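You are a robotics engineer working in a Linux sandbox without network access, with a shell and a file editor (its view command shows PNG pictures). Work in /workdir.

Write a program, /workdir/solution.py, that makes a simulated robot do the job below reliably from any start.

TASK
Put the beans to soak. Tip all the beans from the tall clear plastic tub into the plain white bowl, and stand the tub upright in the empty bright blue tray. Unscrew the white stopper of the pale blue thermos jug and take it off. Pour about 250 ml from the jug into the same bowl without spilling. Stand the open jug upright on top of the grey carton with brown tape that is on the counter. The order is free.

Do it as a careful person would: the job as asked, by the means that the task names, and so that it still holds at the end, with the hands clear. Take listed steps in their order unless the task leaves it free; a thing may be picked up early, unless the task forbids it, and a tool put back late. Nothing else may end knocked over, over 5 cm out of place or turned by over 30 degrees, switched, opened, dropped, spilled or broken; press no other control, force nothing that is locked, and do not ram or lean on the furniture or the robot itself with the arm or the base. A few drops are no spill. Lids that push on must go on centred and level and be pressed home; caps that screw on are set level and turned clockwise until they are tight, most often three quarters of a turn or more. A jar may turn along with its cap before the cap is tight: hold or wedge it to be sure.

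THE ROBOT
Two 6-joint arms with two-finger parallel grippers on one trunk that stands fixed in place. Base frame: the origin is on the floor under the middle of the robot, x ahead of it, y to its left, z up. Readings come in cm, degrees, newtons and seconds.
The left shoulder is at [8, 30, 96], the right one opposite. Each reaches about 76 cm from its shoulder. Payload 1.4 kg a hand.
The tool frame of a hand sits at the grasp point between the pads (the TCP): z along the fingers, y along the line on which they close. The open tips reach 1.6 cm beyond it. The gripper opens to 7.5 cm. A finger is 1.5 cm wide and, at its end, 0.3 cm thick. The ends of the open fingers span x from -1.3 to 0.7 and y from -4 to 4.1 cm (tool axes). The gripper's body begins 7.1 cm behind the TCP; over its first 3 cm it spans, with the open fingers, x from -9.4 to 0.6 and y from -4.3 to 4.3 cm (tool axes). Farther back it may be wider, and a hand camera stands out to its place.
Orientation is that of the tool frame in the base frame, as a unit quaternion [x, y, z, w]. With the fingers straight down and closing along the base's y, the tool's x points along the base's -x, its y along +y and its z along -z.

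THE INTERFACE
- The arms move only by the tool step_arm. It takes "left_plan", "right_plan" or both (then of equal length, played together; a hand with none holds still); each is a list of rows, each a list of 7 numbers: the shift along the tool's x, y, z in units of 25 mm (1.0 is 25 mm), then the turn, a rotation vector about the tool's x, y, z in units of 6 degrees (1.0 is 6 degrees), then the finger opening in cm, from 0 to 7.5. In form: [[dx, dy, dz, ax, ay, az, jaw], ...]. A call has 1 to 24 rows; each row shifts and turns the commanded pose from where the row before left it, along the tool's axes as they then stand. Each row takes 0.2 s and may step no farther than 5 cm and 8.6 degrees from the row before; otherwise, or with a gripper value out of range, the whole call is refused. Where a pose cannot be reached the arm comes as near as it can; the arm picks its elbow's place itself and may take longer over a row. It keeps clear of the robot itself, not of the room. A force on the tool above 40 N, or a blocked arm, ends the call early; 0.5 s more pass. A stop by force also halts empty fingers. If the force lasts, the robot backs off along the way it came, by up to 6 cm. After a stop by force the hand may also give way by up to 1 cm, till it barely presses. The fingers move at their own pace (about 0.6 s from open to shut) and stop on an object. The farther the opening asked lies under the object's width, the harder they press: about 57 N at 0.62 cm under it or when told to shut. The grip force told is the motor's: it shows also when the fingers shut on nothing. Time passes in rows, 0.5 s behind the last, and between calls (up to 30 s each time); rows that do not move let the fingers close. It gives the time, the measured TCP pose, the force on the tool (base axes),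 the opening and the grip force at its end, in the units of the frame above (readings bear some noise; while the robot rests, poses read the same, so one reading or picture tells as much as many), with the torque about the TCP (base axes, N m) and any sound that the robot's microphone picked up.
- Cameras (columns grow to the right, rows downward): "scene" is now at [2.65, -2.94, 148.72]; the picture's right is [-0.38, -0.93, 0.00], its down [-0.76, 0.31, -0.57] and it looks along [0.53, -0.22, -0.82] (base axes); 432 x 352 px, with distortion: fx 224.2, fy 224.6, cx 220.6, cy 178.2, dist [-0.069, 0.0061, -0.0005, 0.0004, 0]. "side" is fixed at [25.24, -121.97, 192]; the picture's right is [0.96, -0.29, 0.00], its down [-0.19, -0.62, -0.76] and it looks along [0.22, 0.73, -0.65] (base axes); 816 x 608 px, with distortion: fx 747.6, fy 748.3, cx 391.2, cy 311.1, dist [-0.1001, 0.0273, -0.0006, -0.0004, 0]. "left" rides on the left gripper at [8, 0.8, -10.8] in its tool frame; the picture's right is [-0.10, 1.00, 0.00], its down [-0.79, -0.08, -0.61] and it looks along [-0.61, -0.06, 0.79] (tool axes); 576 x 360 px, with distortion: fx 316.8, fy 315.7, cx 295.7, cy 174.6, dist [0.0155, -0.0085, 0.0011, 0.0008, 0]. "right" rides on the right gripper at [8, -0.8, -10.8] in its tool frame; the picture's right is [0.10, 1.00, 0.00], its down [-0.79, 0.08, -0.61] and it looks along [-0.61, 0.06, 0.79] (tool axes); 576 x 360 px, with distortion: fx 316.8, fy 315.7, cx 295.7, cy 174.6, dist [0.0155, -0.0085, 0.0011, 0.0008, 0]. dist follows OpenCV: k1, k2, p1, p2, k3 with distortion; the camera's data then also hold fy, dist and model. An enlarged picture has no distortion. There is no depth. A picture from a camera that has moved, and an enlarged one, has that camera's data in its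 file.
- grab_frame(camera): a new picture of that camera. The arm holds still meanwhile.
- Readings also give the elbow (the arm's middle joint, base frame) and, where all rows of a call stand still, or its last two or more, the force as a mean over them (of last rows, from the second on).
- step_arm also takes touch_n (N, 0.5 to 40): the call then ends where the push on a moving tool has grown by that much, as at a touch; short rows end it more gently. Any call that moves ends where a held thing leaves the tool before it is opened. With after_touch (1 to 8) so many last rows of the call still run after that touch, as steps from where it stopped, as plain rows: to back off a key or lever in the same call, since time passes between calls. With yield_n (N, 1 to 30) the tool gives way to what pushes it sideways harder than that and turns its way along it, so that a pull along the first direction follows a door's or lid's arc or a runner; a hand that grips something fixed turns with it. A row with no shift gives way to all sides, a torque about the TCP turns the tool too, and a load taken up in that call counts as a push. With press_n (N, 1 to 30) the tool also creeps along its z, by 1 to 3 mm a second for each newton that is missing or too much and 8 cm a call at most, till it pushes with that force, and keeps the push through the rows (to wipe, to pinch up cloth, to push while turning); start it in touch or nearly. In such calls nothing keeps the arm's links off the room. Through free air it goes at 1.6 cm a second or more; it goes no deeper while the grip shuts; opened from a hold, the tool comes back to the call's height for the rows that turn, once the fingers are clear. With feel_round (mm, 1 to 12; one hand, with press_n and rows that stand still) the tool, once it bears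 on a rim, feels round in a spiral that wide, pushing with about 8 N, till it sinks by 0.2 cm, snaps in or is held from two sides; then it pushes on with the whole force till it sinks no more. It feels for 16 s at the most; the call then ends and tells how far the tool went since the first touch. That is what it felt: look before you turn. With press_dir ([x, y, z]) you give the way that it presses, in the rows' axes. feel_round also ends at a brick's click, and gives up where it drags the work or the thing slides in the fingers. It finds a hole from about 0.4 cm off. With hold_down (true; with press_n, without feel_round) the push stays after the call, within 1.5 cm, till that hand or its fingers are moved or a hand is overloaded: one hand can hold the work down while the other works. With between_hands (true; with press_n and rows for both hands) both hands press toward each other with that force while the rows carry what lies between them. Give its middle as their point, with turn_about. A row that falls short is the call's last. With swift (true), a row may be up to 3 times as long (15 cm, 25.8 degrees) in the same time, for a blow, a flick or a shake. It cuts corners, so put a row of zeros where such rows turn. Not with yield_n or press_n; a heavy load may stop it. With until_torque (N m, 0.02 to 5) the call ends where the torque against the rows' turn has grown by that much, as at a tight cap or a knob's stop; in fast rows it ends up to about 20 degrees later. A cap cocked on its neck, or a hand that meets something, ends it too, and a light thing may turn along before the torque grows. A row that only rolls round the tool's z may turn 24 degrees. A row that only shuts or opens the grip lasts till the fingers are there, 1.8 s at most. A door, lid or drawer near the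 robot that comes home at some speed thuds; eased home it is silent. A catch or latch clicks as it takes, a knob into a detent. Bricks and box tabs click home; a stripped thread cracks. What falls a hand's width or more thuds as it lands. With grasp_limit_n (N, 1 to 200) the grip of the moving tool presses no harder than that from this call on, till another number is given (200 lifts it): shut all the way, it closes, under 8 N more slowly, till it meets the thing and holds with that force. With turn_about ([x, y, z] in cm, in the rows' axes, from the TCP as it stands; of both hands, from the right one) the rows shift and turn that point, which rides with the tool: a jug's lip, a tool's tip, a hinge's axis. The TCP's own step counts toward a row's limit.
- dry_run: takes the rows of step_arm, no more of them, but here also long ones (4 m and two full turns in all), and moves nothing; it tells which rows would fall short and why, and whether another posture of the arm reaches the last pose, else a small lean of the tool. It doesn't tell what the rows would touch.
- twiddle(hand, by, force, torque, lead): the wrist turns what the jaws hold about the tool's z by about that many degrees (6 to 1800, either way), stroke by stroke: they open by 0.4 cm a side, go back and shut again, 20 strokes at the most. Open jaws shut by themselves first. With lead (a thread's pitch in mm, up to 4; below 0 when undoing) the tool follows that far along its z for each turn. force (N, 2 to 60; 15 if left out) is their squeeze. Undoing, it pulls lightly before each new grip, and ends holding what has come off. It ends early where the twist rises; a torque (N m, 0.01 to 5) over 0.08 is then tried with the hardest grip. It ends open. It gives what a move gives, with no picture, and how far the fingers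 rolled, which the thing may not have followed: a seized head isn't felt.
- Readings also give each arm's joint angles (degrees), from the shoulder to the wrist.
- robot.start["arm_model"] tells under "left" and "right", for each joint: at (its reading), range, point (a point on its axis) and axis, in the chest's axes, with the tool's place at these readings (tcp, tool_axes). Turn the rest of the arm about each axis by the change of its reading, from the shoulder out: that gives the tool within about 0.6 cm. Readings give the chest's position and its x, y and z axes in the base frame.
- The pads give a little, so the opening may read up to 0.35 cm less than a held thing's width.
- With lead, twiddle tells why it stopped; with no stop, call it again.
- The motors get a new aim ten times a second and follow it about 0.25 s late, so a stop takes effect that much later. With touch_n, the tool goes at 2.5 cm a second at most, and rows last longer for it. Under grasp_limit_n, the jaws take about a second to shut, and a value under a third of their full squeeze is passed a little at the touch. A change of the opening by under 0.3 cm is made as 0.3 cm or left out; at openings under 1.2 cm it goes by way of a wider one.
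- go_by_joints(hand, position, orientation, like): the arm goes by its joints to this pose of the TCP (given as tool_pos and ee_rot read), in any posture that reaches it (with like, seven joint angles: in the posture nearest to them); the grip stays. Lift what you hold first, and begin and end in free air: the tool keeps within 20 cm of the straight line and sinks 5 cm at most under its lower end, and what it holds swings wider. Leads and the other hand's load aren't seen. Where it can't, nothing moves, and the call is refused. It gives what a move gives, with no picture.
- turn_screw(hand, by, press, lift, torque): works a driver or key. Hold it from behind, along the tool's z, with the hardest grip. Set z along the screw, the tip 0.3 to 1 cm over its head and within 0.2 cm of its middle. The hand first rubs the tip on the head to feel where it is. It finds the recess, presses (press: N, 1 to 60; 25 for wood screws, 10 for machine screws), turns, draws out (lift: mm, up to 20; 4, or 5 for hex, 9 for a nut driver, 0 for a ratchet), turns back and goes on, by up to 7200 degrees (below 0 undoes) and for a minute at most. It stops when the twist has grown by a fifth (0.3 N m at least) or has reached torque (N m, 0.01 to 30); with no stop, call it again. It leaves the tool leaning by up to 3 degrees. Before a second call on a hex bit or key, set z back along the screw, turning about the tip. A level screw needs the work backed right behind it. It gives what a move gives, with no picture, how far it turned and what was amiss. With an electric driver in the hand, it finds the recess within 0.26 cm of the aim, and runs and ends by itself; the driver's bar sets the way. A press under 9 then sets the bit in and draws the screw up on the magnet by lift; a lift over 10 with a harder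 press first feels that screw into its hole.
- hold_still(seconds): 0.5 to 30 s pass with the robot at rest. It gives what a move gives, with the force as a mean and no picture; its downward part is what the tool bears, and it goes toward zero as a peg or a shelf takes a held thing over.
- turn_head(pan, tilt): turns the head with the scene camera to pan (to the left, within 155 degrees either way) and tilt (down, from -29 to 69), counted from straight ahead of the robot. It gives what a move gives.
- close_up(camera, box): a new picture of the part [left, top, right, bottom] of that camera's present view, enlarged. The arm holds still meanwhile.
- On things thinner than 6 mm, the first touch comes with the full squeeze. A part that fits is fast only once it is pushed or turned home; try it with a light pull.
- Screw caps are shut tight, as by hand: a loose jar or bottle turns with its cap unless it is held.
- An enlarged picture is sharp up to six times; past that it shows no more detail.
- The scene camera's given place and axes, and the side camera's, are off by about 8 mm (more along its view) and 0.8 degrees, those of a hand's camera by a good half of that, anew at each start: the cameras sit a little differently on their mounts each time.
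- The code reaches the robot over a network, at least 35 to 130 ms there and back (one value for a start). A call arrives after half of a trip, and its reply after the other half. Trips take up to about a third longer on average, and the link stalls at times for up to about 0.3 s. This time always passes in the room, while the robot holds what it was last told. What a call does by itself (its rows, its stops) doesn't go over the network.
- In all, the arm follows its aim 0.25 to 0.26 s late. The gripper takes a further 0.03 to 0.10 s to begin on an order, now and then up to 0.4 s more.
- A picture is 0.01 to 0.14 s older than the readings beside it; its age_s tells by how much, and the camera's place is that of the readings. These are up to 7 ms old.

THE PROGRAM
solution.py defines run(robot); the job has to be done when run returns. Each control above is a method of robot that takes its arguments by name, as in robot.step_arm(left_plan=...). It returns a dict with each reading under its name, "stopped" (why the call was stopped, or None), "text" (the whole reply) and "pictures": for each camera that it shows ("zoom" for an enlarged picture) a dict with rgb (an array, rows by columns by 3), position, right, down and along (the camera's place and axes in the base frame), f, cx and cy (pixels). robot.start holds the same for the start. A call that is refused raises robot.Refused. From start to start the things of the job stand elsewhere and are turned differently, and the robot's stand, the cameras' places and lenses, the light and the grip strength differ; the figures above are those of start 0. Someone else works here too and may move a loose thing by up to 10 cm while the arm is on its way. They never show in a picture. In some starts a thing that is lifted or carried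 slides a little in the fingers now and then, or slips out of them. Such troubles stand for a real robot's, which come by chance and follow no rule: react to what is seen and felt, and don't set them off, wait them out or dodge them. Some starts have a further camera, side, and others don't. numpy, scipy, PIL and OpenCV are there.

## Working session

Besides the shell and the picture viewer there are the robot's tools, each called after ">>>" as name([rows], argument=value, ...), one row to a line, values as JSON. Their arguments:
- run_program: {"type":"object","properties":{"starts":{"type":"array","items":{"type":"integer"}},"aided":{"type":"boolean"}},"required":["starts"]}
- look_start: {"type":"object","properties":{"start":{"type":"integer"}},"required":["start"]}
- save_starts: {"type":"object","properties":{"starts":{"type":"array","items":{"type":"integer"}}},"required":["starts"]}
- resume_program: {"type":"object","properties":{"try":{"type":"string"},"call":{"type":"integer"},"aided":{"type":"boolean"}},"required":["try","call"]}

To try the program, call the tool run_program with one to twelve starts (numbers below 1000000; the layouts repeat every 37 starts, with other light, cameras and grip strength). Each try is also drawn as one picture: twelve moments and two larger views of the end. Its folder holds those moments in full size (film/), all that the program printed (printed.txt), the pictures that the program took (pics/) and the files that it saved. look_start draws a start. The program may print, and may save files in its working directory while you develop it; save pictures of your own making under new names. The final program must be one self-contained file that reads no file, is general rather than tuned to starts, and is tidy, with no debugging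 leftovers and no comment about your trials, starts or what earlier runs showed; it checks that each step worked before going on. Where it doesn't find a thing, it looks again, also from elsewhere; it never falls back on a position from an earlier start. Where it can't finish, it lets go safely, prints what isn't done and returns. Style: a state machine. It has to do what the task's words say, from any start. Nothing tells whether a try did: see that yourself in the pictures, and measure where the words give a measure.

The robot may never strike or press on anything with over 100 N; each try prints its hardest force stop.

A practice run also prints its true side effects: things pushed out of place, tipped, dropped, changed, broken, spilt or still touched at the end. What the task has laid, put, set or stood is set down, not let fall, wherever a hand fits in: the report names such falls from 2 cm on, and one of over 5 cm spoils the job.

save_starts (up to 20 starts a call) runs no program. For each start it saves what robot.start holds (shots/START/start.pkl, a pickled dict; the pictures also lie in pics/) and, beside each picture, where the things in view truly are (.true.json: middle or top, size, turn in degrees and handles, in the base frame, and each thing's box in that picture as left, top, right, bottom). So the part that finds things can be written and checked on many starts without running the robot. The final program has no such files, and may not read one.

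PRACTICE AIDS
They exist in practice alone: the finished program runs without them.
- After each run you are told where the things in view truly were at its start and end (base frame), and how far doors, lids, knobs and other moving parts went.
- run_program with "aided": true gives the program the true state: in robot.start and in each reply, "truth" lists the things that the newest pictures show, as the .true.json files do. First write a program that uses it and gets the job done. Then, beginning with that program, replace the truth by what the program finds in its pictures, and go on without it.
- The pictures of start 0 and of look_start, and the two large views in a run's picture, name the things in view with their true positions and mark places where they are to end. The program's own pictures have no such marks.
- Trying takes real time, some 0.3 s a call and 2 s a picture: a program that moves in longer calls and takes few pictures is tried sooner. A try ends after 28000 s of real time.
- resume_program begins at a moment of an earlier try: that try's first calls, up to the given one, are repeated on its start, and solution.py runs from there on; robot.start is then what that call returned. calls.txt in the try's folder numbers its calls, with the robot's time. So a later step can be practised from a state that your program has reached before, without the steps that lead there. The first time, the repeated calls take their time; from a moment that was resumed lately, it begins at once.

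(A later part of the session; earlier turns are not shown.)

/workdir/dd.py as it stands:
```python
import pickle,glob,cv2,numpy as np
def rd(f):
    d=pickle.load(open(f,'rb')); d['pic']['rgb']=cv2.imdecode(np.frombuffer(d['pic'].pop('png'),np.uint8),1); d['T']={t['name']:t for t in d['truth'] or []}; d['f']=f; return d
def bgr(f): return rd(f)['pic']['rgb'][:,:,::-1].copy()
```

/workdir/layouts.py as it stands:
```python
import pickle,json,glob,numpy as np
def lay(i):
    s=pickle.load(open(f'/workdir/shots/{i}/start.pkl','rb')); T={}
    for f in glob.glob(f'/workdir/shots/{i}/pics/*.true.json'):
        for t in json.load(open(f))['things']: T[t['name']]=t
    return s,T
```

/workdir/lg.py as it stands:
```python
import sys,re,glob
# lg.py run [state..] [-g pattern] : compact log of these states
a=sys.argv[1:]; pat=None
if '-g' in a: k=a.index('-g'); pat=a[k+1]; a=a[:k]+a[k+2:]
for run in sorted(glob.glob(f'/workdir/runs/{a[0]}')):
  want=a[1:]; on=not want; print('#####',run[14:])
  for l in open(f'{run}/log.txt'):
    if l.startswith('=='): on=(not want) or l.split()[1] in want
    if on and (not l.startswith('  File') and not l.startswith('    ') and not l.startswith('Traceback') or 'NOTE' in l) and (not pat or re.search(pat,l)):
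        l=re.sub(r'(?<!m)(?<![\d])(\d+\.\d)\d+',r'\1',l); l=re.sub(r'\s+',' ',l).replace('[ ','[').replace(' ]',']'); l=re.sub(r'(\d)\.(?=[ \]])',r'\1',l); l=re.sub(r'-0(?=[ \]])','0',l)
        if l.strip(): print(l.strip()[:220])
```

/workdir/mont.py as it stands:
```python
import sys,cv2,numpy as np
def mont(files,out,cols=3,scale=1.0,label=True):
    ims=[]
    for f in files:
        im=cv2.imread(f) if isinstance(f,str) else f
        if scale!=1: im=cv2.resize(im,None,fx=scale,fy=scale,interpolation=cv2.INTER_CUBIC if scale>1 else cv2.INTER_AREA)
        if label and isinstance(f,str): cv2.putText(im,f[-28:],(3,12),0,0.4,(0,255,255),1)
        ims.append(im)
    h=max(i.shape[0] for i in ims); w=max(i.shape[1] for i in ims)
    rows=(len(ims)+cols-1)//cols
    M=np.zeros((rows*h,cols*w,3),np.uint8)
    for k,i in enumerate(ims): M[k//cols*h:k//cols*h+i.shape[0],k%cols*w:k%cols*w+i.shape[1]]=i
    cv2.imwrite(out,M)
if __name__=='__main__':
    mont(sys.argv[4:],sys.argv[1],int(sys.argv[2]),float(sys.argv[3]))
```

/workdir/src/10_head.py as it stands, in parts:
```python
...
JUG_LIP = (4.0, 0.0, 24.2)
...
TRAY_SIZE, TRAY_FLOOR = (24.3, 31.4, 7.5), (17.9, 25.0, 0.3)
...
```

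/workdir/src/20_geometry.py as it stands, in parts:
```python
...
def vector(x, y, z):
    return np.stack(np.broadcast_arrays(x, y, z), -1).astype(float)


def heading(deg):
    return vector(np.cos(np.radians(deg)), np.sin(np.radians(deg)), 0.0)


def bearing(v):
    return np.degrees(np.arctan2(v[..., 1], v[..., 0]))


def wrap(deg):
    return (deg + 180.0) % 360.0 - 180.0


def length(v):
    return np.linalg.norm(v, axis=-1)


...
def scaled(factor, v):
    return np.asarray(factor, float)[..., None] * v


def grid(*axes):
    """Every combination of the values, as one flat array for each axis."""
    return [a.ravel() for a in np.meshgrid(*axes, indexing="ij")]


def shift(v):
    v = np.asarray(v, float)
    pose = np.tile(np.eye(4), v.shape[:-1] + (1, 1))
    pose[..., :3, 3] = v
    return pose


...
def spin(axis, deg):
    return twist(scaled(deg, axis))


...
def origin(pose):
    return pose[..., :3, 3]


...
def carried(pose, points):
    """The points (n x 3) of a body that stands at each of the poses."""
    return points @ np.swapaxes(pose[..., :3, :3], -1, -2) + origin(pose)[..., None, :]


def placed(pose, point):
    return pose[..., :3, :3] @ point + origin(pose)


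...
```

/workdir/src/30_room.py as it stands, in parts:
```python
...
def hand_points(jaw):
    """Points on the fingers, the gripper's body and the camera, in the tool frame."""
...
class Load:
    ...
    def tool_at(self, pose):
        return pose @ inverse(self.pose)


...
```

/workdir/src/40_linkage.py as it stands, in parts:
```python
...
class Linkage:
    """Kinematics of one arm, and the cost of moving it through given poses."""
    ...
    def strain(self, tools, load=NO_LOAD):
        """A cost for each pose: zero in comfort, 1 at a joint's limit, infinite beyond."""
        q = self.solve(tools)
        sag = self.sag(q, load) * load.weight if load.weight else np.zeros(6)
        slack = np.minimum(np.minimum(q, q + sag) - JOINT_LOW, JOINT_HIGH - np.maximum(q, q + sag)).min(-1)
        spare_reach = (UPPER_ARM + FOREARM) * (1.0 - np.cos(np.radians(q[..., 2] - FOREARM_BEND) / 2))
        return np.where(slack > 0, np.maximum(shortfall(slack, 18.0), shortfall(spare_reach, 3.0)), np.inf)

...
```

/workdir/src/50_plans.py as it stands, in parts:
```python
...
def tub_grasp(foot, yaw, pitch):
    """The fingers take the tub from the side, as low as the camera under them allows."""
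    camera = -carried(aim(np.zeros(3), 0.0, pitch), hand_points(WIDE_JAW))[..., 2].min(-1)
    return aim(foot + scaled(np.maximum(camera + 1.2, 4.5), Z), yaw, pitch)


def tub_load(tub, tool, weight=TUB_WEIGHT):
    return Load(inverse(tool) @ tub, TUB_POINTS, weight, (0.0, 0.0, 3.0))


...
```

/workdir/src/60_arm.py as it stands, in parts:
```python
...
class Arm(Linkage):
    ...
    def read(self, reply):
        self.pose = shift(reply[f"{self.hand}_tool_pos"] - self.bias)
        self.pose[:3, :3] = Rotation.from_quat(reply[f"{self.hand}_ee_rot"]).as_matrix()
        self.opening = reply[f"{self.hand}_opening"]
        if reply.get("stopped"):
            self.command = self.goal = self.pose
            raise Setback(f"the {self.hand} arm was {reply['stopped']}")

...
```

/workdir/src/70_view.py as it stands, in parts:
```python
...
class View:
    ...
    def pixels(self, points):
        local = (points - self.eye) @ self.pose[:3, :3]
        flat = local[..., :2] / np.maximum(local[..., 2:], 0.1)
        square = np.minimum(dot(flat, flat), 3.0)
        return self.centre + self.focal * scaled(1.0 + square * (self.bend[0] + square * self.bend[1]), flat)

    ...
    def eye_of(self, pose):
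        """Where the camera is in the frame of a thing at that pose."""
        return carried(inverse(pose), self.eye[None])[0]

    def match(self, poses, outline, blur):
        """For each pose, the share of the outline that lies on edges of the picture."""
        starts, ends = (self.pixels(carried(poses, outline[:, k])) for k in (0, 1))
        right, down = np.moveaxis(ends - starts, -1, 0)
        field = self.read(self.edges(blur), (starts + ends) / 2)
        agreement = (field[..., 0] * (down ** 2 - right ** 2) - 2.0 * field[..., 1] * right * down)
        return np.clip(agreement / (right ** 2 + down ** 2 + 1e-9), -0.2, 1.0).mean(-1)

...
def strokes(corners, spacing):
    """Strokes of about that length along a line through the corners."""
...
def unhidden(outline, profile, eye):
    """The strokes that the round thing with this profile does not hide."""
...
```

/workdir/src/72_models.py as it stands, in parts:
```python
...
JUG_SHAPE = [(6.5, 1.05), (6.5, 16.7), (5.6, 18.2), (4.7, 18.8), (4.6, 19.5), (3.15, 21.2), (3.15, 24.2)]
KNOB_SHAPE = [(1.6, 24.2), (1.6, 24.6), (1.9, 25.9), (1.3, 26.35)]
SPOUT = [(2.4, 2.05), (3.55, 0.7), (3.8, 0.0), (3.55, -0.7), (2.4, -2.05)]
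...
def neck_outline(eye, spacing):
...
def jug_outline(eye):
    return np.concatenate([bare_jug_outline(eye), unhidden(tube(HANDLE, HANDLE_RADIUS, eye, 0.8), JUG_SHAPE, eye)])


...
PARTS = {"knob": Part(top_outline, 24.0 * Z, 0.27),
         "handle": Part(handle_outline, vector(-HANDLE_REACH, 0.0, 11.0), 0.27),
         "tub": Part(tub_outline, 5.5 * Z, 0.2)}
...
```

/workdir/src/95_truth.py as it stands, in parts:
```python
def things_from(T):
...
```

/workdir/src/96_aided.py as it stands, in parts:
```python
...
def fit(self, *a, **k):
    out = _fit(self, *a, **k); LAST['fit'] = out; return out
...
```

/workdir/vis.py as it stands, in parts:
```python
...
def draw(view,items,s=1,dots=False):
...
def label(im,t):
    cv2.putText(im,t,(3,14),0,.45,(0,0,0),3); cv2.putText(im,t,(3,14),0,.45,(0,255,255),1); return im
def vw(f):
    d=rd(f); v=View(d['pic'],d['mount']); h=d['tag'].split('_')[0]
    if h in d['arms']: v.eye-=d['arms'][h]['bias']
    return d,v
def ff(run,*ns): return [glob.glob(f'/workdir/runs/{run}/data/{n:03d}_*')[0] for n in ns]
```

```bash
cd /workdir && python -c "
from vis import *
for s in range(37):
    T=lay(s)[1]; j=things_from(T)['jug']
    a=wrap(j.yaw+180-bearing(j.at-np.array([2.6,-3,0])))
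    print(s,round(a),end=' | ')
print()
for s in (0,1,2,3): print({n:(t.get('centre',t.get('top')),t.get('size')) for n,t in lay(s)[1].items()})
"; python t_plan.py | cut -c1-190
```

```text
0 104 | 1 39 | 2 12 | 3 -85 | 4 30 | 5 80 | 6 149 | 7 151 | 8 -26 | 9 -81 | 10 88 | 11 46 | 12 -59 | 13 132 | 14 -163 | 15 -100 | 16 -19 | 17 -107 | 18 154 | 19 98 | 20 -39 | 21 -117 | 22 116 | 23 116 | 24 -95 | 25 -117 | 26 120 | 27 -108 | 28 75 | 29 -2 | 30 -116 | 31 96 | 32 95 | 33 -125 | 34 75 | 35 -77 | 36 14 | 
{'bean tub': ([39.2, -58.2, 90.5], [7.6, 7.4, 11.0]), 'noodle bowl': ([48.4, -33.1, 89.2], [19.0, 18.7, 8.5]), 'blue tray': ([86.9, -23.8, 85.3], [17.9, 25.0]), 'thermos jug': ([45.4, 3.0, 97.1], [19.0, 13.0, 24.2]), 'spare straw carton': ([67.1, 8.0, 89.5], [26.0, 16.0, 9.0]), 'bag drawer': ([50.7, 54.0, 70.5], None), 'sponge': ([62.0, 53.0, 86.6], None), 'tool drawer': ([50.6, -53.8, 70.4], None), 'stock drawer': ([50.6, 2.7, 70.4], None), 'thermos stopper': ([46.3, 0.2, 109.3], [4.9, 4.9, 4.6]), 'kettle switch': ([61.6, -60.2, 88.8], None)}
{'bean tub': ([50.7, -47.7, 90.5], [7.6, 7.4, 11.0]), 'noodle bowl': ([50.1, -25.0, 89.2], [19.0, 18.7, 8.5]), 'blue tray': ([87.9, -25.4, 85.3], [17.9, 25.0]), 'thermos jug': ([43.3, 8.4, 97.1], [19.0, 13.0, 24.2]), 'spare straw carton': ([73.7, 8.6, 89.5], [26.0, 16.0, 9.0]), 'tool drawer': ([50.6, -53.8, 70.4], None), 'thermos stopper': ([41.5, 6.0, 109.3], [4.9, 4.9, 4.6]), 'bag drawer': ([50.7, 54.0, 70.5], None), 'sponge': ([62.0, 53.0, 86.6], None), 'kettle switch': ([61.6, -60.2, 88.8], None), 'stock drawer': ([50.6, 2.7, 70.4], None), 'large preserved egg': ([48.8, 70.4, 92.5], [4.5, 5.4, 4.5]), 'small preserved egg': ([53.7, 71.7, 87.2], [3.9, 4.7, 3.9]), 'kettle': ([71.5, -61.3, 96.4], [21.9, 15.6, 19.6]), 'kettle base':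 ([72.6, -58.3, 86.1], [17.9, 17.9, 2.3])}
{'bean tub': ([38.5, -46.5, 90.5], [7.6, 7.4, 11.0]), 'noodle bowl': ([42.4, -27.8, 89.2], [19.0, 18.7, 8.5]), 'blue tray': ([81.1, -26.0, 85.3], [17.9, 25.0]), 'thermos jug': ([45.9, 3.4, 97.1], [19.0, 13.0, 24.2]), 'spare straw carton': ([72.7, 14.5, 89.5], [26.0, 16.0, 9.0]), 'thermos stopper': ([43.1, 2.4, 109.3], [4.9, 4.9, 4.6]), 'sponge': ([62.0, 53.0, 86.6], None), 'kettle switch': ([61.6, -60.2, 88.8], None), 'tool drawer': ([50.6, -53.8, 70.4], None)}
{'bean tub': ([43.8, -58.6, 90.5], [7.6, 7.4, 11.0]), 'noodle bowl': ([44.8, -25.9, 89.2], [19.0, 18.7, 8.5]), 'blue tray': ([86.0, -20.9, 85.3], [17.9, 25.0]), 'thermos jug': ([39.4, 4.0, 97.1], [19.0, 13.0, 24.2]), 'spare straw carton': ([69.5, 21.1, 89.5], [26.0, 16.0, 9.0]), 'thermos stopper': ([38.4, 6.8, 109.3], [4.9, 4.9, 4.6]), 'kettle switch': ([61.6, -55.2, 88.8], None), 'tool drawer': ([50.6, -48.8, 70.4], None), 'stock drawer': ([50.6, 7.7, 70.4], None)}
0: inf/0.3 r m2 c0.0 str 20 92 stop [39. 30.] pour 135 0.3 cart [ 2. -0.] | r p23 sw-30 tip 0.4 [ 62.  57. -80.][ 32. 162. -92.] tray 1.7 t1
1: 2.1/2.8 l m0 c0.0 str 20 92 stop [ 35. -66.] pour -115 2.0 cart [-0.  0.] | r p23 sw-7 tip 0.4 [ 63.  58. -79.][ 30. 161. -95.] tray 2.3 t1
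2: 1.3/inf l m0 c0.0 str 20 92 stop [ 47. -70.] pour -135 1.3 cart [-0. -0.] | r p27 sw38 tip 0.6 [ 61. 120.  82.][38. 13. 82.] tray 0.2 t1
3: 1.3/inf l m1 c0.0 str 20 92 stop [ 35. -46.] pour -135 1.3 cart [-0. -0.] | r p23 sw23 tip 0.4 [ 62.  57. -82.][ 36. 163. -85.] tray 1.4 t1
4: 1.3/inf l m0 c0.0 str 20 92 stop [ 47. -70.] pour -130 1.3 cart [0. 0.] | r p23 sw-45 tip 0.4 [ 62.  57. -80.][ 33. 162. -89.] tray 0.2 t1
5: 1.3/inf l m0 c1.1 str 10 88 stop [ 43. -70.] pour -140 1.3 cart [-0.  0.] | r p23 sw-52 tip 0.4 [ 66. 122.  78.][28. 19. 99.] tray 0.2 t1
6: 2.0/inf l m1 c0.0 str 15 84 stop [ 35. -50.] pour -140 1.3 cart [ 5. -0.] | r p23 sw-8 tip 0.4 [ 62.  57. -81.][ 35. 162. -87.] tray 0.4 t1
7: 1.7/inf l m1 c0.0 str 20 92 stop [ 35. -38.] pour -130 1.3 cart [-4.  0.] | r p23 sw8 tip 0.4 [ 63.  58. -79.][ 30. 161. -95.] tray 2.2 t1
8: inf/0.6 r m1 c0.0 str 20 92 stop [39. 30.] pour 140 0.4 cart [-1.  0.] | r p23 sw-60 tip 0.4 [ 62.  57. -81.][ 34. 162. -88.] tray 0.2 t1
9: 1.5/inf l m1 c0.0 str 15 92 stop [ 35. -58.] pour -125 1.5 cart [-0.  0.] | r p23 sw-22 tip 0.4 [ 65. 122.  78.][29. 19. 98.] tray 0.4 t1
10: 1.4/inf l m1 c0.0 str 20 84 stop [ 35. -62.] pour -145 1.4 cart [-0.  0.] | r p23 sw-30 tip 0.4 [ 63. 123.  79.][31. 18. 94.] tray 0.2 t1
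11: 1.4/inf l m0 c0.1 str 10 84 stop [ 35. -66.] pour -125 1.4 cart [-0.  0.] | r p27 sw-52 tip 0.6 [ 70. 117.  76.][ 21.  16. 107.] tray 1.9 t1
12: 1.3/1.9 l m1 c0.0 str 20 92 stop [ 43. -70.] pour -135 1.3 cart [ 0. -0.] | r p32 sw38 tip 0.6 [  80.   65. -102.][ 77. 167. -53.] tray 0.3 t1
13: 2.4/inf l m1 c0.0 str 20 84 stop [ 47. -66.] pour -115 1.9 cart [ 3. -0.] | r p23 sw-45 tip 0.4 [ 63.  58. -79.][ 30. 161. -95.] tray 0.2 t1
14: 1.3/inf l m2 c0.0 str 10 84 stop [ 43. -54.] pour -125 1.3 cart [-0.  0.] | r p23 sw45 tip 0.4 [ 62. 123.  79.][31. 18. 93.] tray 1.0 t1
15: 1.4/inf l m2 c0.0 str 10 76 stop [ 35. -54.] pour -145 1.4 cart [-0.  0.] | r p23 sw-37 tip 0.4 [ 66.  58. -78.][ 28. 161. -99.] tray 1.0 t1
16: 1.7/inf l m1 c0.0 str 10 76 stop [ 47. -58.] pour -130 1.3 cart [-4.  0.] | r p23 sw-45 tip 0.4 [ 62. 123.  80.][32. 18. 91.] tray 2.3 t1
17: 2.3/inf l m2 c0.0 str 10 92 stop [ 35. -66.] pour -115 1.9 cart [4. 0.] | r p27 sw-15 tip 0.5 [ 64. 118.  78.][ 22.  15. 101.] tray 1.4 t1
18: 0.9/inf l m1 c0.2 str 20 84 stop [ 35. -50.] pour -170 0.9 cart [ 0. -0.] | r p23 sw37 tip 0.4 [ 62. 123.  80.][31. 18. 92.] tray 1.5 t1
19: 1.6/inf l m1 c0.0 str 10 84 stop [ 35. -58.] pour -120 1.6 cart [ 0. -0.] | r p23 sw-45 tip 0.7 [ 62.  64. -65.][ 76. 163. -73.] tray 2.1 t1
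20: 1.0/inf l m1 c0.0 str 10 84 stop [ 35. -42.] pour -160 0.9 cart [-0.  0.] | l p23 sw30 tip 0.4 [ 67.  58. -77.][  28.  161. -100.] tray 1.2 t1
21: 0.9/inf l m2 c0.1 str 10 68 stop [ 35. -38.] pour -145 0.9 cart [-0.  0.] | l p23 sw-7 tip 0.4 [ 65.  58. -78.][ 28. 161. -98.] tray 1.9 t1
22: 1.3/inf l m1 c0.0 str 15 84 stop [ 35. -70.] pour -130 1.3 cart [ 0. -0.] | r p27 sw37 tip 0.6 [ 61.  60. -82.][ 38. 167. -82.] tray 0.2 t1
23: 1.4/inf l m1 c0.0 str 10 84 stop [ 35. -46.] pour -120 1.4 cart [-0. -0.] | r p23 sw38 tip 0.4 [ 68. 122.  77.][ 28.  20. 100.] tray 2.7 t1
24: 0.9/inf l m2 c0.0 str 10 76 stop [ 35. -50.] pour -160 0.9 cart [-0.  0.] | r p23 sw-45 tip 0.4 [ 69. 122.  77.][ 28.  20. 101.] tray 0.8 t1
25: 1.3/inf l m2 c0.0 str 10 92 stop [ 35. -34.] pour -125 1.3 cart [-0.  0.] | r p23 sw30 tip 0.4 [ 65.  58. -78.][ 28. 161. -98.] tray 0.4 t1
26: 1.3/inf l m1 c0.0 str 10 76 stop [ 35. -50.] pour -115 1.3 cart [-0.  0.] | r p23 sw-38 tip 0.4 [ 69.  58. -77.][  28.  160. -101.] tray 1.9 t1
27: 1.3/inf l m2 c0.0 str 10 76 stop [ 35. -70.] pour -140 1.3 cart [-1.  0.] | r p23 sw-7 tip 0.5 [ 62. 124.  84.][42. 17. 78.] tray 0.2 t1
28: 1.0/inf l m1 c0.0 str 10 84 stop [ 35. -58.] pour -170 1.0 cart [ 0. -0.] | r p23 sw-37 tip 0.4 [ 63.  57. -79.][ 31. 162. -94.] tray 0.4 t1
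29: 1.7/inf l m0 c0.2 str 10 92 stop [ 47. -66.] pour -130 1.4 cart [-3. -0.] | r p23 sw-45 tip 0.4 [ 62. 123.  79.][31. 18. 93.] tray 0.1 t1
30: 1.3/inf l m2 c0.0 str 15 84 stop [ 35. -54.] pour -135 1.3 cart [-0. -0.] | r p23 sw-8 tip 0.4 [ 62. 123.  79.][31. 18. 93.] tray 0.4 t1
31: 1.8/inf l m1 c0.0 str 10 84 stop [ 35. -70.] pour -125 1.3 cart [-2. -0.] | r p23 sw-52 tip 0.4 [ 64. 122.  78.][29. 19. 96.] tray 0.4 t1
32: inf/1.4 r m2 c0.0 str 20 92 stop [39. 30.] pour 115 0.8 cart [3. 0.] | r p23 sw-15 tip 0.4 [ 69.  58. -77.][  28.  160. -101.] tray 3.0 t1
33: 1.3/inf l m2 c0.0 str 15 92 stop [ 35. -70.] pour -135 1.3 cart [-0.  0.] | r p23 sw-30 tip 0.4 [ 62. 123.  82.][37. 17. 84.] tray 0.3 t1
34: inf/1.2 r m1 c0.0 str 20 92 stop [39. 30.] pour 140 0.3 cart [-5. -0.] | r p23 sw-22 tip 0.4 [ 64. 122.  78.][29. 19. 97.] tray 1.2 t1
35: 1.6/inf l m1 c0.2 str 10 84 stop [ 35. -42.] pour -125 1.3 cart [-3. -0.] | r p23 sw-23 tip 0.4 [ 64.  58. -78.][ 29. 161. -97.] tray 1.7 t1
36: 2.8/2.1 r m1 c0.0 str 20 92 stop [47. 46.] pour 145 0.3 cart [6. 1.] | r p23 sw-22 tip 0.4 [ 62. 123.  79.][31. 18. 93.] tray 0.2 t1
```

```bash
cd /workdir && python -c "
from vis import *
R=Linkage('right')
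for pitch in (19,21,23,27):
  g=tub_grasp(np.zeros(3),0.,pitch); ld=tub_load(np.eye(4),g)
  o=f'p{pitch} h{g[2,3]:.1f}: '
  for lean in (0,4,8,12,16):
    xs=np.arange(75,90,.1); feet=vector(xs,-30,85.3+lean/18)
    t=ld.tool_at(shift(feet)@spin(Y,-lean)); ok=np.isfinite(R.strain(t)); k=np.flatnonzero(ok)[-1]
    o+=f' | {lean}: x{xs[k]:.1f} cam{carried(t[k],hand_points(7.5))[:,2].min()-85:.1f}'
  print(o)
for s in range(37):
  T=lay(s)[1]; t=things_from(T)['tray']
  u,v=grid(np.linspace(-1,1,11),np.linspace(-1,1,15)); half=np.divide(TRAY_FLOOR[:2],2)-3.1
  at=carried(t.pose,vector(u*half[0],v*half[1],0))
  print(s,'%.1f'%(6+min(length((at-np.array([6,y,0]))[:,:2]).min() for y in (-30,30))),'y%.0f'%t.yaw,end=' | ')
"; python lg.py 019_start1 take_tub | tail -12; python lg.py 019_start4 place_tub;  python lg.py 019_start1 survey -g standing; python lg.py 019_start1 unscrew -g sight | tail -2
```

```text
p19 h8.0:  | 0: x79.9 cam1.5 | 4: x81.5 cam0.7 | 8: x82.9 cam-0.1 | 12: x84.2 cam-0.8 | 16: x85.3 cam-1.6
p21 h7.5:  | 0: x79.4 cam1.5 | 4: x81.0 cam0.7 | 8: x82.5 cam-0.1 | 12: x83.8 cam-0.9 | 16: x85.0 cam-1.7
p23 h7.0:  | 0: x78.9 cam1.5 | 4: x80.5 cam0.7 | 8: x82.0 cam-0.1 | 12: x83.4 cam-0.9 | 16: x84.6 cam-1.7
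p27 h6.0:  | 0: x77.9 cam1.5 | 4: x79.5 cam0.7 | 8: x81.0 cam-0.2 | 12: x82.4 cam-1.0 | 16: x83.6 cam-1.8
0 77.1 y86 | 1 78.5 y-83 | 2 71.6 y-91 | 3 76.3 y-94 | 4 73.2 y0 | 5 73.2 y0 | 6 74.1 y0 | 7 77.7 y80 | 8 73.2 y0 | 9 73.4 y94 | 10 73.2 y0 | 11 74.1 y0 | 12 71.4 y-177 | 13 73.2 y0 | 14 76.1 y-171 | 15 73.1 y-91 | 16 77.9 y93 | 17 70.2 y95 | 18 76.3 y177 | 19 77.8 y-85 | 20 76.2 y-7 | 21 77.4 y-174 | 22 71.7 y-84 | 23 76.4 y-170 | 24 71.7 y-94 | 25 73.2 y0 | 26 76.8 y-97 | 27 73.2 y0 | 28 74.1 y0 | 29 72.3 y-81 | 30 72.6 y-17 | 31 72.9 y171 | 32 73.2 y0 | 33 73.3 y87 | 34 76.4 y14 | 35 76.0 y0 | 36 73.2 y0 | #90 inspect tub m0.85 [51 -47.3 84.9] y136 t1.0 guess [0 0.7 -0.1] t0.0 true [50.7 -47.7 85] y-157 t0
#91 inspect tub m0.44 [55.3 -50.7 81.7] y137 t2.1 guess [-3.2 3.3 -3.3] t0.0 true [50.7 -47.7 85] y-157 t0
standing tub [51 -47.2 85] 136
#93 inspect bowl m0.96 [50.2 -24.4 85.1] y161 t0.3 guess [-0.8 -0.4 0.1] t0.0 true [50.1 -25 85] y-78 t0
#94 inspect bowl m0.67 [48.8 -23.9 86.4] y152 t2.0 guess [5.3 3.1 1.4] t0.0 true [50.1 -25 85] y-78 t0
#95 inspect bowl m0.33 [57.8 -36.8 84] y154 t2.4 guess [3.8 -2.3 -1] t0.0 true [50.1 -25 85] y-78 t0
standing bowl [50.2 -24.4 85] 161
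#97 inspect tray m0.97 [88.2 -24.6 85] y98 t0.7 guess [-0.3 -0.6 0] t0.0 true [87.9 -25.4 85] y-83 tNone
#98 inspect tray m0.82 [83.8 -23.2 87.9] y97 t1.4 guess [4.3 2.3 2.9] t0.0 true [87.9 -25.4 85] y-83 tNone
#99 inspect tray m0.83 [93.3 -26.3 81.7] y99 t2.4 guess [-4.2 -2.3 -3.3] t0.0 true [87.9 -25.4 85] y-83 tNone
standing tray [88.2 -24.6 85] 98
<run_path>.Setback: found no grasp on the tub
##### 019_start4
== place_tub 352
[354 430] r travel at [75.2 -25.8 102.8] err [-0.3 0.2 0.2] [0 0 0] W 0.3 op 7.1
[354 430] r settle at [75.2 -25.8 102.8] err [-0.3 0.2 0.2] [0 0 0] W 0.3 op 7.1
#124 inspect tub m0.45 [73.4 -25 99.1] y-8 t19.6 guess [-3.9 0.8 3.2] t15.8 true [74.9 -24.9 85] y61 t16
[356 432] r glide at [76.5 -25.7 97.3] err [-0.1 0.2 0.5] [0 -1 0] W 0.3 op 7.1
[362 438] r land at [77.8 -25.6 92.6] err [0 0.1 0] [0 0 0] W 0.0 op 7.1
[363 439] r set_jaw at [77.8 -25.7 92.6] err [0 0.1 0] [0 0 0] W 0.0 op 7.4
[364 441] r glide at [71.8 -26 94.8] err [0.1 0.1 -0.8] [0 1 0] W 0.0 op 7.4
[366 448] r travel at [15.2 -62.2 112.3] err [0.2 -0.2 0.3] [-1 0 0] W 0.0 op 7.4
#125 inspect tub m0.85 [79.2 -27 84.7] y0 t1.0 guess [1 -1.2 -0.7] t0.0 true [77.4 -25 85] y59 t0
##### 019_start1
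standing jug [41.5 6.6 85] -128
standing bowl [50.2 -24.5 85] 154
standing tray [88.2 -24.6 85] 98
standing carton [73.8 9.4 85] 84
standing tub [51 -47.2 85] 136
#38 sight knob m0.37 off [0.2 0 -0.1] rot [2 -5 -2] bias [1.5 -1.5 2] jug [45.0, 7.3, 97.2] y64 t1 stopper [43.9, 4.5, 109.9] y170 t1
#39 sight knob m0.35 off [0 0 0.1] rot [3 -8 -1] bias [1.8 -1.5 1.9] jug [45.0, 7.3, 97.2] y64 t1 stopper [43.9, 4.5, 109.9] y170 t1
```

```bash
cd /workdir && cat > t_yaw.py <<'EOF'
from vis import *
def mouth_outline(eye):
    mouth = np.vstack([2.55 * heading(np.arange(45.0, 316.0, 10.0)), 0.83 * vector(*np.transpose(SPOUT[::-1]), 0.0)])
    return unhidden(strokes(np.vstack([mouth, mouth[:1]]) + JUG_LIP[2] * Z, 0.3),JUG_SHAPE+KNOB_SHAPE,eye)
def topo(eye):
    return np.concatenate([mouth_outline(eye),unhidden(neck_outline(eye,.3),JUG_SHAPE+KNOB_SHAPE,eye)])
ims=[]
for f in sorted(glob.glob('runs/01[6-9]*/data/002_zoom_jug.pkl')):
    d,v=vw(f); t=things_from(d['T'])['jug']
    P=v.fit(bare_jug_outline,d['seen'],(1,1,1,1,1,0),13*Z)[0]
    y0=bearing(P[:3,0]); o=[]
    for dy in range(-40,41,10):
        p,m=v.fit(topo,P@spin(Z,wrap(t.yaw+dy-y0)),(.4,.4,0,0,0,0),24*Z); o.append(m)
    print(f[5:16],'%.0f'%wrap(bearing(d['seen'][:3,0])-t.yaw),np.array(o))
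    p,m=v.fit(topo,P@spin(Z,wrap(t.yaw-y0)),(.4,.4,0,0,0,0),24*Z)
    c=v.pixels(placed(p,24*Z)).astype(int); im=draw(v,[(p,topo,(0,255,0))],3); ims.append(im[max(c[1]*3-140,0):c[1]*3+140,c[0]*3-140:c[0]*3+140])
mont(ims[:8],'pics/m.png',4)
EOF
python t_yaw.py
```

```text
016_start0/ 2 [0.65 0.66 0.73 0.79 0.78 0.73 0.71 0.73 0.74]
016_start1/ -0 [0.68 0.69 0.71 0.71 0.71 0.72 0.67 0.64 0.63]
016_start14 -1 [0.84 0.84 0.84 0.85 0.84 0.82 0.8  0.8  0.7 ]
017_start1/ -0 [0.68 0.68 0.7  0.71 0.72 0.72 0.67 0.64 0.63]
017_start2/ 1 [0.69 0.7  0.71 0.73 0.76 0.75 0.75 0.74 0.63]
017_start4/ -1 [0.62 0.63 0.66 0.64 0.65 0.69 0.6  0.56 0.54]
018_start1/ -0 [0.69 0.69 0.71 0.71 0.71 0.72 0.67 0.64 0.63]
018_start2/ -20 [0.69 0.7  0.72 0.73 0.76 0.75 0.76 0.74 0.64]
018_start4/ -1 [0.58 0.58 0.61 0.63 0.67 0.67 0.57 0.54 0.53]
019_start1/ -0 [0.68 0.68 0.7  0.71 0.71 0.72 0.67 0.64 0.63]
019_start4/ -1 [0.58 0.59 0.62 0.63 0.68 0.68 0.57 0.54 0.53]
019_start5/ -3 [0.64 0.69 0.7  0.67 0.67 0.68 0.68 0.67 0.65]
```

View /workdir/pics/m.png

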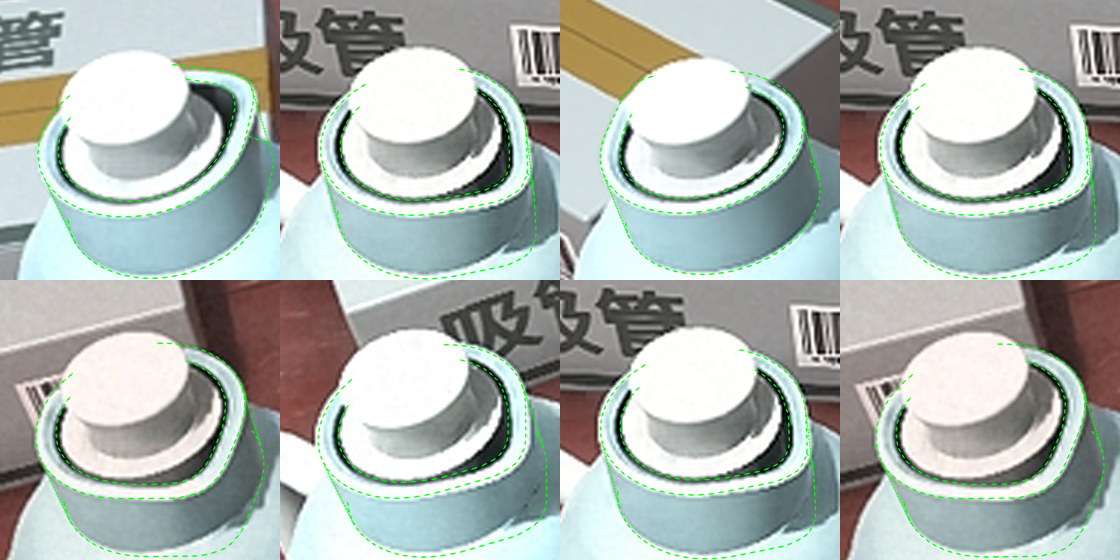

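```bash
cd /workdir && cat > t_yaw.py <<'EOF'
from vis import *
GAP=scaled([2.8,2.85,2.9,2.85,2.8],heading(np.array([-20,-10,0,10,20.])))+24.2*Z
for f in sorted(glob.glob('runs/01[6-9]*/data/002_zoom_jug.pkl')):
    d,v=vw(f); t=things_from(d['T'])['jug']
    P=v.fit(bare_jug_outline,d['guess'],(4.0, 4.0, 3.0, 2.0, 2.0, 8.0),13*Z)[0]
    ps=P@spin(Z,np.arange(0,360,3.))
    outlines = [jug_outline(v.eye_of(p)) for p in ps]
    e=np.array([(v.match(p[None], o, 2.0)[0] - 0.25) * len(o) for p, o in zip(ps, outlines)])
    dark=-np.log(v.read(v.rgb,v.pixels(carried(ps,GAP))).mean(-1)+20).mean(-1)
    err=lambda s:'%.0f'%wrap(bearing(ps[s.argmax()][:3,0])-t.yaw)
    p,m=v.fit(jug_outline,ps[(e+15*dark).argmax()],(1.5,1.5,1.5,2,2,4),13*Z)
    print(f[5:16],'edge',err(e),'dark',err(dark),'both',err(e+15*dark),'range %.1f %.1f'%(np.ptp(e),np.ptp(dark)),'final %.0f m%.2f'%(wrap(bearing(p[:3,0])-t.yaw),m))
for f in sorted(glob.glob('runs/01[6-9]*/data/*_handle.pkl')):
    d,v=vw(f); a=d['arms'][d['tag'].split('_')[0]]
    if length(origin(a['pose'])-placed(d['guess'],PARTS['handle'].middle))<6.5: continue
    t=things_from(d['T'])['jug']; o=''
    for dy in (0,-15,15):
        p,m=v.fit(handle_outline,d['guess']@spin(Z,dy),(3.5,3.5,3.5,7,7,28),11*Z); o+=' | m%.2f dyaw %.0f %s'%(m,wrap(bearing(p[:3,0])-t.yaw),placed(p,11*Z)-placed(d['guess'],11*Z))
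    print(f[5:16],o)
EOF
python t_yaw.py
```

```text
016_start0/ edge 3 dark -18 both 3 range 47.3 1.4 final 2 m0.67
016_start1/ edge 1 dark 4 both 1 range 34.1 1.4 final 0 m0.67
016_start14 edge -2 dark -173 both -167 range 36.9 1.3 final -167 m0.66
017_start1/ edge -0 dark 3 both -0 range 33.7 1.5 final -1 m0.66
017_start2/ edge 2 dark 11 both 2 range 28.0 1.2 final 1 m0.73
017_start4/ edge 0 dark 6 both 0 range 27.1 1.5 final -1 m0.65
018_start1/ edge 1 dark 4 both 1 range 34.9 1.5 final -0 m0.69
018_start2/ edge -21 dark 12 both 3 range 28.8 1.4 final 1 m0.72
018_start4/ edge 0 dark 6 both 0 range 25.8 1.6 final -1 m0.63
019_start1/ edge -0 dark 6 both -0 range 35.4 1.5 final -0 m0.69
019_start4/ edge 1 dark 7 both 1 range 24.5 1.5 final 2 m0.62
019_start5/ edge 2 dark -25 both 2 range 41.3 1.6 final 2 m0.64
016_start0/  | m0.52 dyaw 11 [0.05 1.91 1.94] | m0.52 dyaw 10 [0.08 2.   1.89] | m0.51 dyaw 13 [0.05 1.93 2.04]
016_start1/  | m0.44 dyaw -0 [-0.35 -1.86  0.68] | m0.41 dyaw -27 [-1.91  0.57  0.82] | m0.45 dyaw 3 [-0.92 -0.9  -0.41]
016_start14  | m0.44 dyaw -7 [ 0.3  -0.75 -0.49] | m0.44 dyaw -8 [ 0.34 -0.77 -0.42] | m0.44 dyaw -7 [ 0.33 -0.79 -0.43]
017_start1/  | m0.46 dyaw -19 [-0.13 -0.78  0.64] | m0.46 dyaw -20 [-0.21 -0.64  0.7 ] | m0.52 dyaw 2 [-0.03 -0.94 -0.41]
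017_start2/  | m0.55 dyaw 5 [-1.36 -0.21 -0.34] | m0.47 dyaw -21 [-1.37  0.14  1.87] | m0.55 dyaw 5 [-1.36 -0.22 -0.35]
017_start4/  | m0.50 dyaw -17 [ 0.39  0.46 -0.14] | m0.50 dyaw -17 [ 0.38  0.47 -0.13] | m0.54 dyaw 3 [ 0.36  0.32 -1.27]
018_start1/  | m0.55 dyaw 2 [ 0.09 -1.02 -0.45] | m0.49 dyaw -20 [-0.08 -0.62  0.76] | m0.56 dyaw 2 [ 0.14 -1.06 -0.46]
018_start2/  | m0.45 dyaw 3 [-2.34  0.15 -0.64] | m0.48 dyaw -60 [-3.56 -3.14  2.07] | m0.44 dyaw 3 [-2.41  0.01 -0.2 ]
018_start4/  | m0.47 dyaw -17 [-0.03  0.65  0.04] | m0.47 dyaw -17 [-0.08  0.72  0.04] | m0.49 dyaw 5 [ 0.43  0.09 -1.03]
019_start1/  | m0.52 dyaw 2 [ 0.22 -1.2  -0.39] | m0.48 dyaw -20 [-0.01 -0.79  0.79] | m0.54 dyaw 2 [ 0.2  -1.19 -0.46]
019_start4/  | m0.48 dyaw -18 [-0.21  0.73  0.07] | m0.48 dyaw -19 [-0.24  0.8   0.13] | m0.48 dyaw 1 [ 0.75 -0.56 -0.12]
019_start5/  | m0.52 dyaw 1 [-0.19 -0.93  1.04] | m0.51 dyaw -12 [-0.19 -0.92  2.18] | m0.52 dyaw 1 [-0.2  -0.93  1.03]
```

```bash
cd /workdir && python -c "
from vis import *
import collections
A=collections.defaultdict(list)
for s in range(37):
    T=lay(s)[1]
    dy=T['tool drawer']['centre'][1]+53.8 if 'tool drawer' in T and 'centre' in T['tool drawer'] else (T['tool drawer']['top'][1]+53.8 if 'tool drawer' in T else np.nan)
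    A['shift'].append([dy,0,0])
    for n,t in T.items(): A[n].append(t.get('centre',t.get('top')))
for n,a in A.items(): a=np.array(a,float); print(n,len(a),np.nanmin(a,0),np.nanmax(a,0))
ims=[cv2.imread(f'shots/{s}/pics/000_scene.png') for s in (21,32)]
ims.append(cv2.resize(cv2.imread('start0/pics/000_side.png'),None,fx=.58,fy=.58,interpolation=cv2.INTER_AREA))
d,v=vw(ff('019_start5',1)[0]); ims.append(draw(v,[]))
mont(ims,'pics/m.png',2,1.2)
" 2>&1 | tail -30; ls shots/21/pics
```

```text
shift 37 [-10.   0.   0.] [40.  0.  0.]
bean tub 37 [ 32.1 -70.   90.5] [ 54.8 -14.5  90.5]
noodle bowl 37 [ 40.2 -36.4  89.2] [55.6 12.1 89.2]
blue tray 37 [ 76.9 -39.   85.3] [87.9 17.5 88.7]
thermos jug 37 [ 35.3 -12.3  97.1] [53.7 47.9 97.1]
spare straw carton 37 [ 67.1 -11.6  89.5] [82.1 53.8 89.5]
bag drawer 11 [50.7 44.  70.5] [55.7 69.  70.5]
sponge 23 [62.  43.  86.6] [67.  73.  86.6]
tool drawer 36 [ 50.6 -63.8  70.4] [ 55.6 -13.8  70.4]
stock drawer 33 [50.6  2.7 70.4] [55.6 42.7 70.4]
thermos stopper 36 [ 35.4  -7.3 109.3] [ 56.   50.6 109.3]
kettle switch 36 [ 61.6 -70.2  88.8] [ 66.6 -20.2  88.8]
large preserved egg 6 [48.8 60.4 92.5] [55.  80.4 92.5]
small preserved egg 5 [48.4 61.7 87.2] [53.7 81.7 87.2]
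kettle 21 [ 71.5 -61.3  96.4] [ 71.5 -21.3  96.4]
kettle base 20 [ 72.6 -58.3  86.1] [ 72.6 -18.3  86.1]
kettle lid 12 [ 72.5 -48.7 106.5] [ 72.5 -18.7 106.5]
kettle base cord 1 [ 85.1 -50.7  85.7] [ 85.1 -50.7  85.7]
delivery note 1 [50.8 65.7 85. ] [50.8 65.7 85. ]
wiping cloth 1 [38.1 71.6 86.5] [38.1 71.6 86.5]
small egg box lid 1 [51.1 71.5 89.3] [51.1 71.5 89.3]
000_left.json
000_left.png
000_left.true.json
000_right.json
000_right.png
000_right.true.json
000_scene.json
000_scene.png
000_scene.true.json
000_side.json
000_side.png
000_side.true.json
```

View /workdir/pics/m.png

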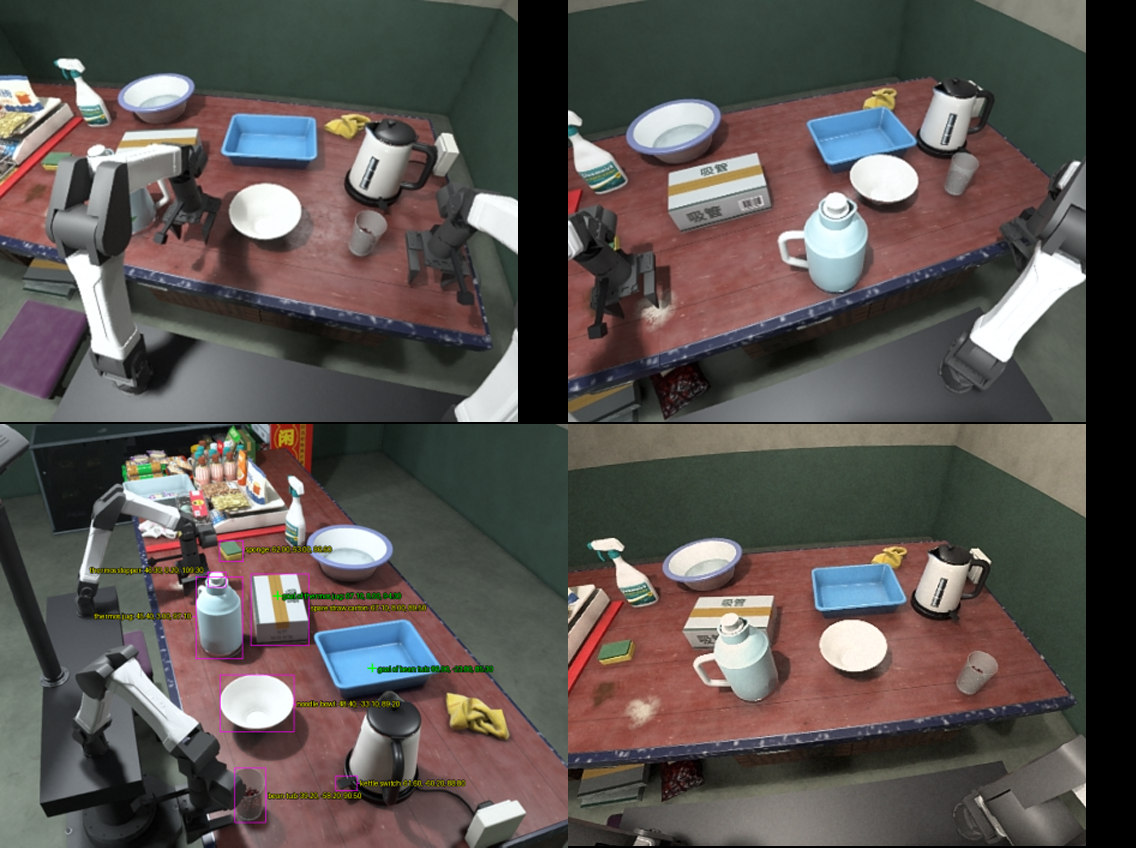

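```bash
cd /workdir && sed -n 95,99p runs/019_start5/calls.txt | cut -c1-400; cat fake.py; python lg.py 019_start4 unscrew -g 'follow|glide at.*op 3|set_jaw.*op 3' | grep -v 'op 7' | cut -c1-120; python lg.py '019_start[14]' pour_water place_jug -g 'inspect jug|lift' | cut -c1-170; python -c "
from vis import *
ims=[]
for f in ff('019_start4',44,45,46,84,85,86):
    d,v=vw(f); ims.append(label(draw(v,[(d['seen'],open_jug_outline,(0,255,0))],1),f[-20:]))
mont(ims,'pics/m.png',3,.9)
"
```

```text
95 105.3 s step_arm
96 106.1 s go_by_joints
97 109.6 s step_arm
98 111.0 s step_arm
"""kinematic stand-in robot for catching plain bugs"""
import sys,os,numpy as np,pickle
from layouts import lay
os.makedirs('/tmp/fk',exist_ok=True); os.chdir('/tmp/fk')
exec(open('/workdir/solution.py').read())
class Robot:
    class Refused(Exception): pass
    def __init__(s,i):
        s.start,s.T=lay(i); s.t=0; s.p={}
        for h in('left','right'):
            T=shift(s.start[h+'_tool_pos']); T[:3,:3]=Rotation.from_quat(s.start[h+'_ee_rot']).as_matrix(); s.p[h]=T
        s.j={'left':7.5,'right':7.5}
    def rep(s):
        r=dict(t=s.t,stopped=None,truth=list(s.T.values()))
        for h,T in s.p.items():
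            a=JOB[0].arms[h=='right']; T=a.goal
            r.update({h+'_tool_pos':(origin(T)+a.bias).tolist(),h+'_ee_rot':Rotation.from_matrix(T[:3,:3]).as_quat().tolist(),h+'_opening':s.j[h],h+'_wrist_force':[0,0,0]})
        return r
    def step_arm(s,left_plan=None,right_plan=None,**k):
        h='left' if left_plan else 'right'; rows=left_plan or right_plan; assert len(rows)<=24
        for r in rows:
            assert np.linalg.norm(r[:3])<=2 and np.linalg.norm(r[3:6])<=8.6/6; s.t+=.2; s.j[h]=r[6]
        s.t+=.6; return s.rep()
    def go_by_joints(s,hand,position,orientation,like):
        s.t+=.9; s.pend=hand; r=s.rep(); f=sys._getframe(2); T=f.f_locals['goal']; a=f.f_locals['self']
        r.update({hand+'_tool_pos':(origin(T)+a.bias).tolist(),hand+'_ee_rot':Rotation.from_matrix(T[:3,:3]).as_quat().tolist()}); return r
    def turn_head(s,pan,tilt): return s.rep()
    def hold_still(s,seconds): s.t+=seconds; return s.rep()
    def grab_frame(s,camera): return dict(pictures={camera:s.start['pictures'][camera]},truth=list(s.T.values()))
    def close_up(s,camera,box): return dict(pictures={'zoom':s.start['pictures'][camera]},truth=list(s.T.values()))
r=Robot(int(sys.argv[1])); TH=things_from(r.T)
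def ffit(self,model,pose,*a,**k):
    LAST['fit']=(pose,.9); return pose,.9
View.fit=ffit
Eyes.search=lambda self,name,places:(JOB[0].things.get(name) or TH[name]).pose
Job.check_grip=lambda *a:None
run(r); print(r.t,LAST['n'])
##### 019_start4
[45 48] r set_jaw at [41.5 12.6 111.2] err [0.1 0.1 0.1] [0 0 0] W 0.0 op 3.6
[47 51] r follow at [42.4 12.1 111.3] err [1.2 -0.7 -2.3] [-4 0 -3] W 0.0 op 3.6
[59 65] r set_jaw at [41.7 12.4 111.5] err [0.1 0 0.1] [0 0 0] W 0.0 op 3.7
[61 70] r follow at [41.9 12.5 111.8] err [-0.3 0.5 -2.2] [-3 1 0] W 0.0 op 3.7
[72 83] r set_jaw at [41.4 12.3 111.3] err [0.1 0 0.2] [0 0 0] W 0.0 op 3.7
[74 88] r follow at [41.7 12.5 111.7] err [-0.2 0.3 -2.1] [-3 1 0] W 0.0 op 3.7
[85 100] r set_jaw at [41.4 12.3 111.4] err [0.1 0 0.2] [0 0 0] W 0.0 op 3.7
[87 105] r follow at [41.7 12.6 111.7] err [0 0.1 -2.2] [-3 1 -1] W 0.0 op 3.7
[98 118] r set_jaw at [41.3 12.3 111.2] err [0 0 0] [0 0 0] W 0.0 op 3.7
[100 122] r follow at [41.7 12.6 111.6] err [0 0.1 -2.1] [-3 1 0] W 0.0 op 3.7
[112 136] r set_jaw at [41.4 12.3 111.2] err [0.1 -0.1 0] [0 0 0] W 0.0 op 3.7
[114 141] r follow at [41.7 12.6 111.6] err [0.1 -0.1 -2.1] [-3 1 -1] W 0.0 op 3.7
[125 154] r set_jaw at [41.7 12.3 111.1] err [0.1 0 0.1] [0 0 0] W 0.0 op 3.6
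[127 158] r follow at [41.8 13 113.7] err [-0.1 0 0.1] [0 0 -1] W 0.0 op 3.6
[128 160] r glide at [42 12.9 114] err [0.1 0 -0.8] [0 1 0] W 0.0 op 3.6
##### 019_start1
[151 184] l lift at [49.6 15 97.5] err [-0.1 0.1 -0.5] [0 2 1] W 14.2 op 1.4
#44 inspect jug m0.73 [44 5.6 87.3] y-128 t2.5 guess [2.8 -0.9 -0.5] t1.8 true [44 4.6 87.1] y-113 t4
#45 inspect jug m0.45 [58.6 -0.7 98.4] y-97 t60.6 guess [-2.4 0.9 1] t59.6 true [55.5 -12.8 93.9] y-93 t60
#46 inspect jug m0.50 [62.5 -0.1 101.4] y-85 t75.2 guess [0.7 -0.4 -0.7] t76.0 true [57.1 -13.3 94.9] y-106 t75
#85 inspect jug m0.74 [75.9 8.1 106.2] y-77 t11.6 guess [0.5 -0.5 -1] t11.1 true [73.8 8.4 105.5] y-82 t10
#86 inspect jug m0.76 [75.1 8.9 104.3] y-77 t9.2 guess [-0.3 0.1 0.4] t9.2 true [73.6 8.9 103.7] y-84 t8
#87 inspect jug m0.73 [74.4 10 94.1] y-80 t1.6 guess [0.6 0.6 0.1] t0.0 true [74.1 9.4 94] y-84 t0
##### 019_start4
[151 186] l lift at [49.3 20.7 97.3] err [-0.1 0 -0.5] [-1 2 1] W 14.9 op 1.4
#44 inspect jug m0.75 [42.6 11.2 88] y-119 t0.6 guess [1.8 -0.8 0.1] t2.0 true [41.8 12.4 87.5] y-117 t2
#45 inspect jug m0.58 [60.5 -1.1 95.2] y-125 t56.5 guess [-0.3 -2 -0.9] t60.0 true [53.2 -8.7 92.2] y-118 t58
#46 inspect jug m0.49 [61.1 3.1 98.8] y-105 t78.6 guess [-0.3 0.5 1] t76.4 true [53.7 -7.8 91.6] y-110 t78
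#84 inspect jug m0.72 [74.6 11.8 105.2] y-85 t9.9 guess [-0.1 0.9 -1] t9.9 true [71.7 13.8 104.6] y-88 t8
#85 inspect jug m0.72 [74.5 11.2 104.1] y-83 t8.5 guess [-0.1 0.1 -0.1] t9.0 true [72 13 103.7] y-87 t7
#86 inspect jug m0.74 [73.7 12 94] y-84 t1.9 guess [0.6 0.3 0] t0.0 true [72.2 13.3 94] y-89 t0
```

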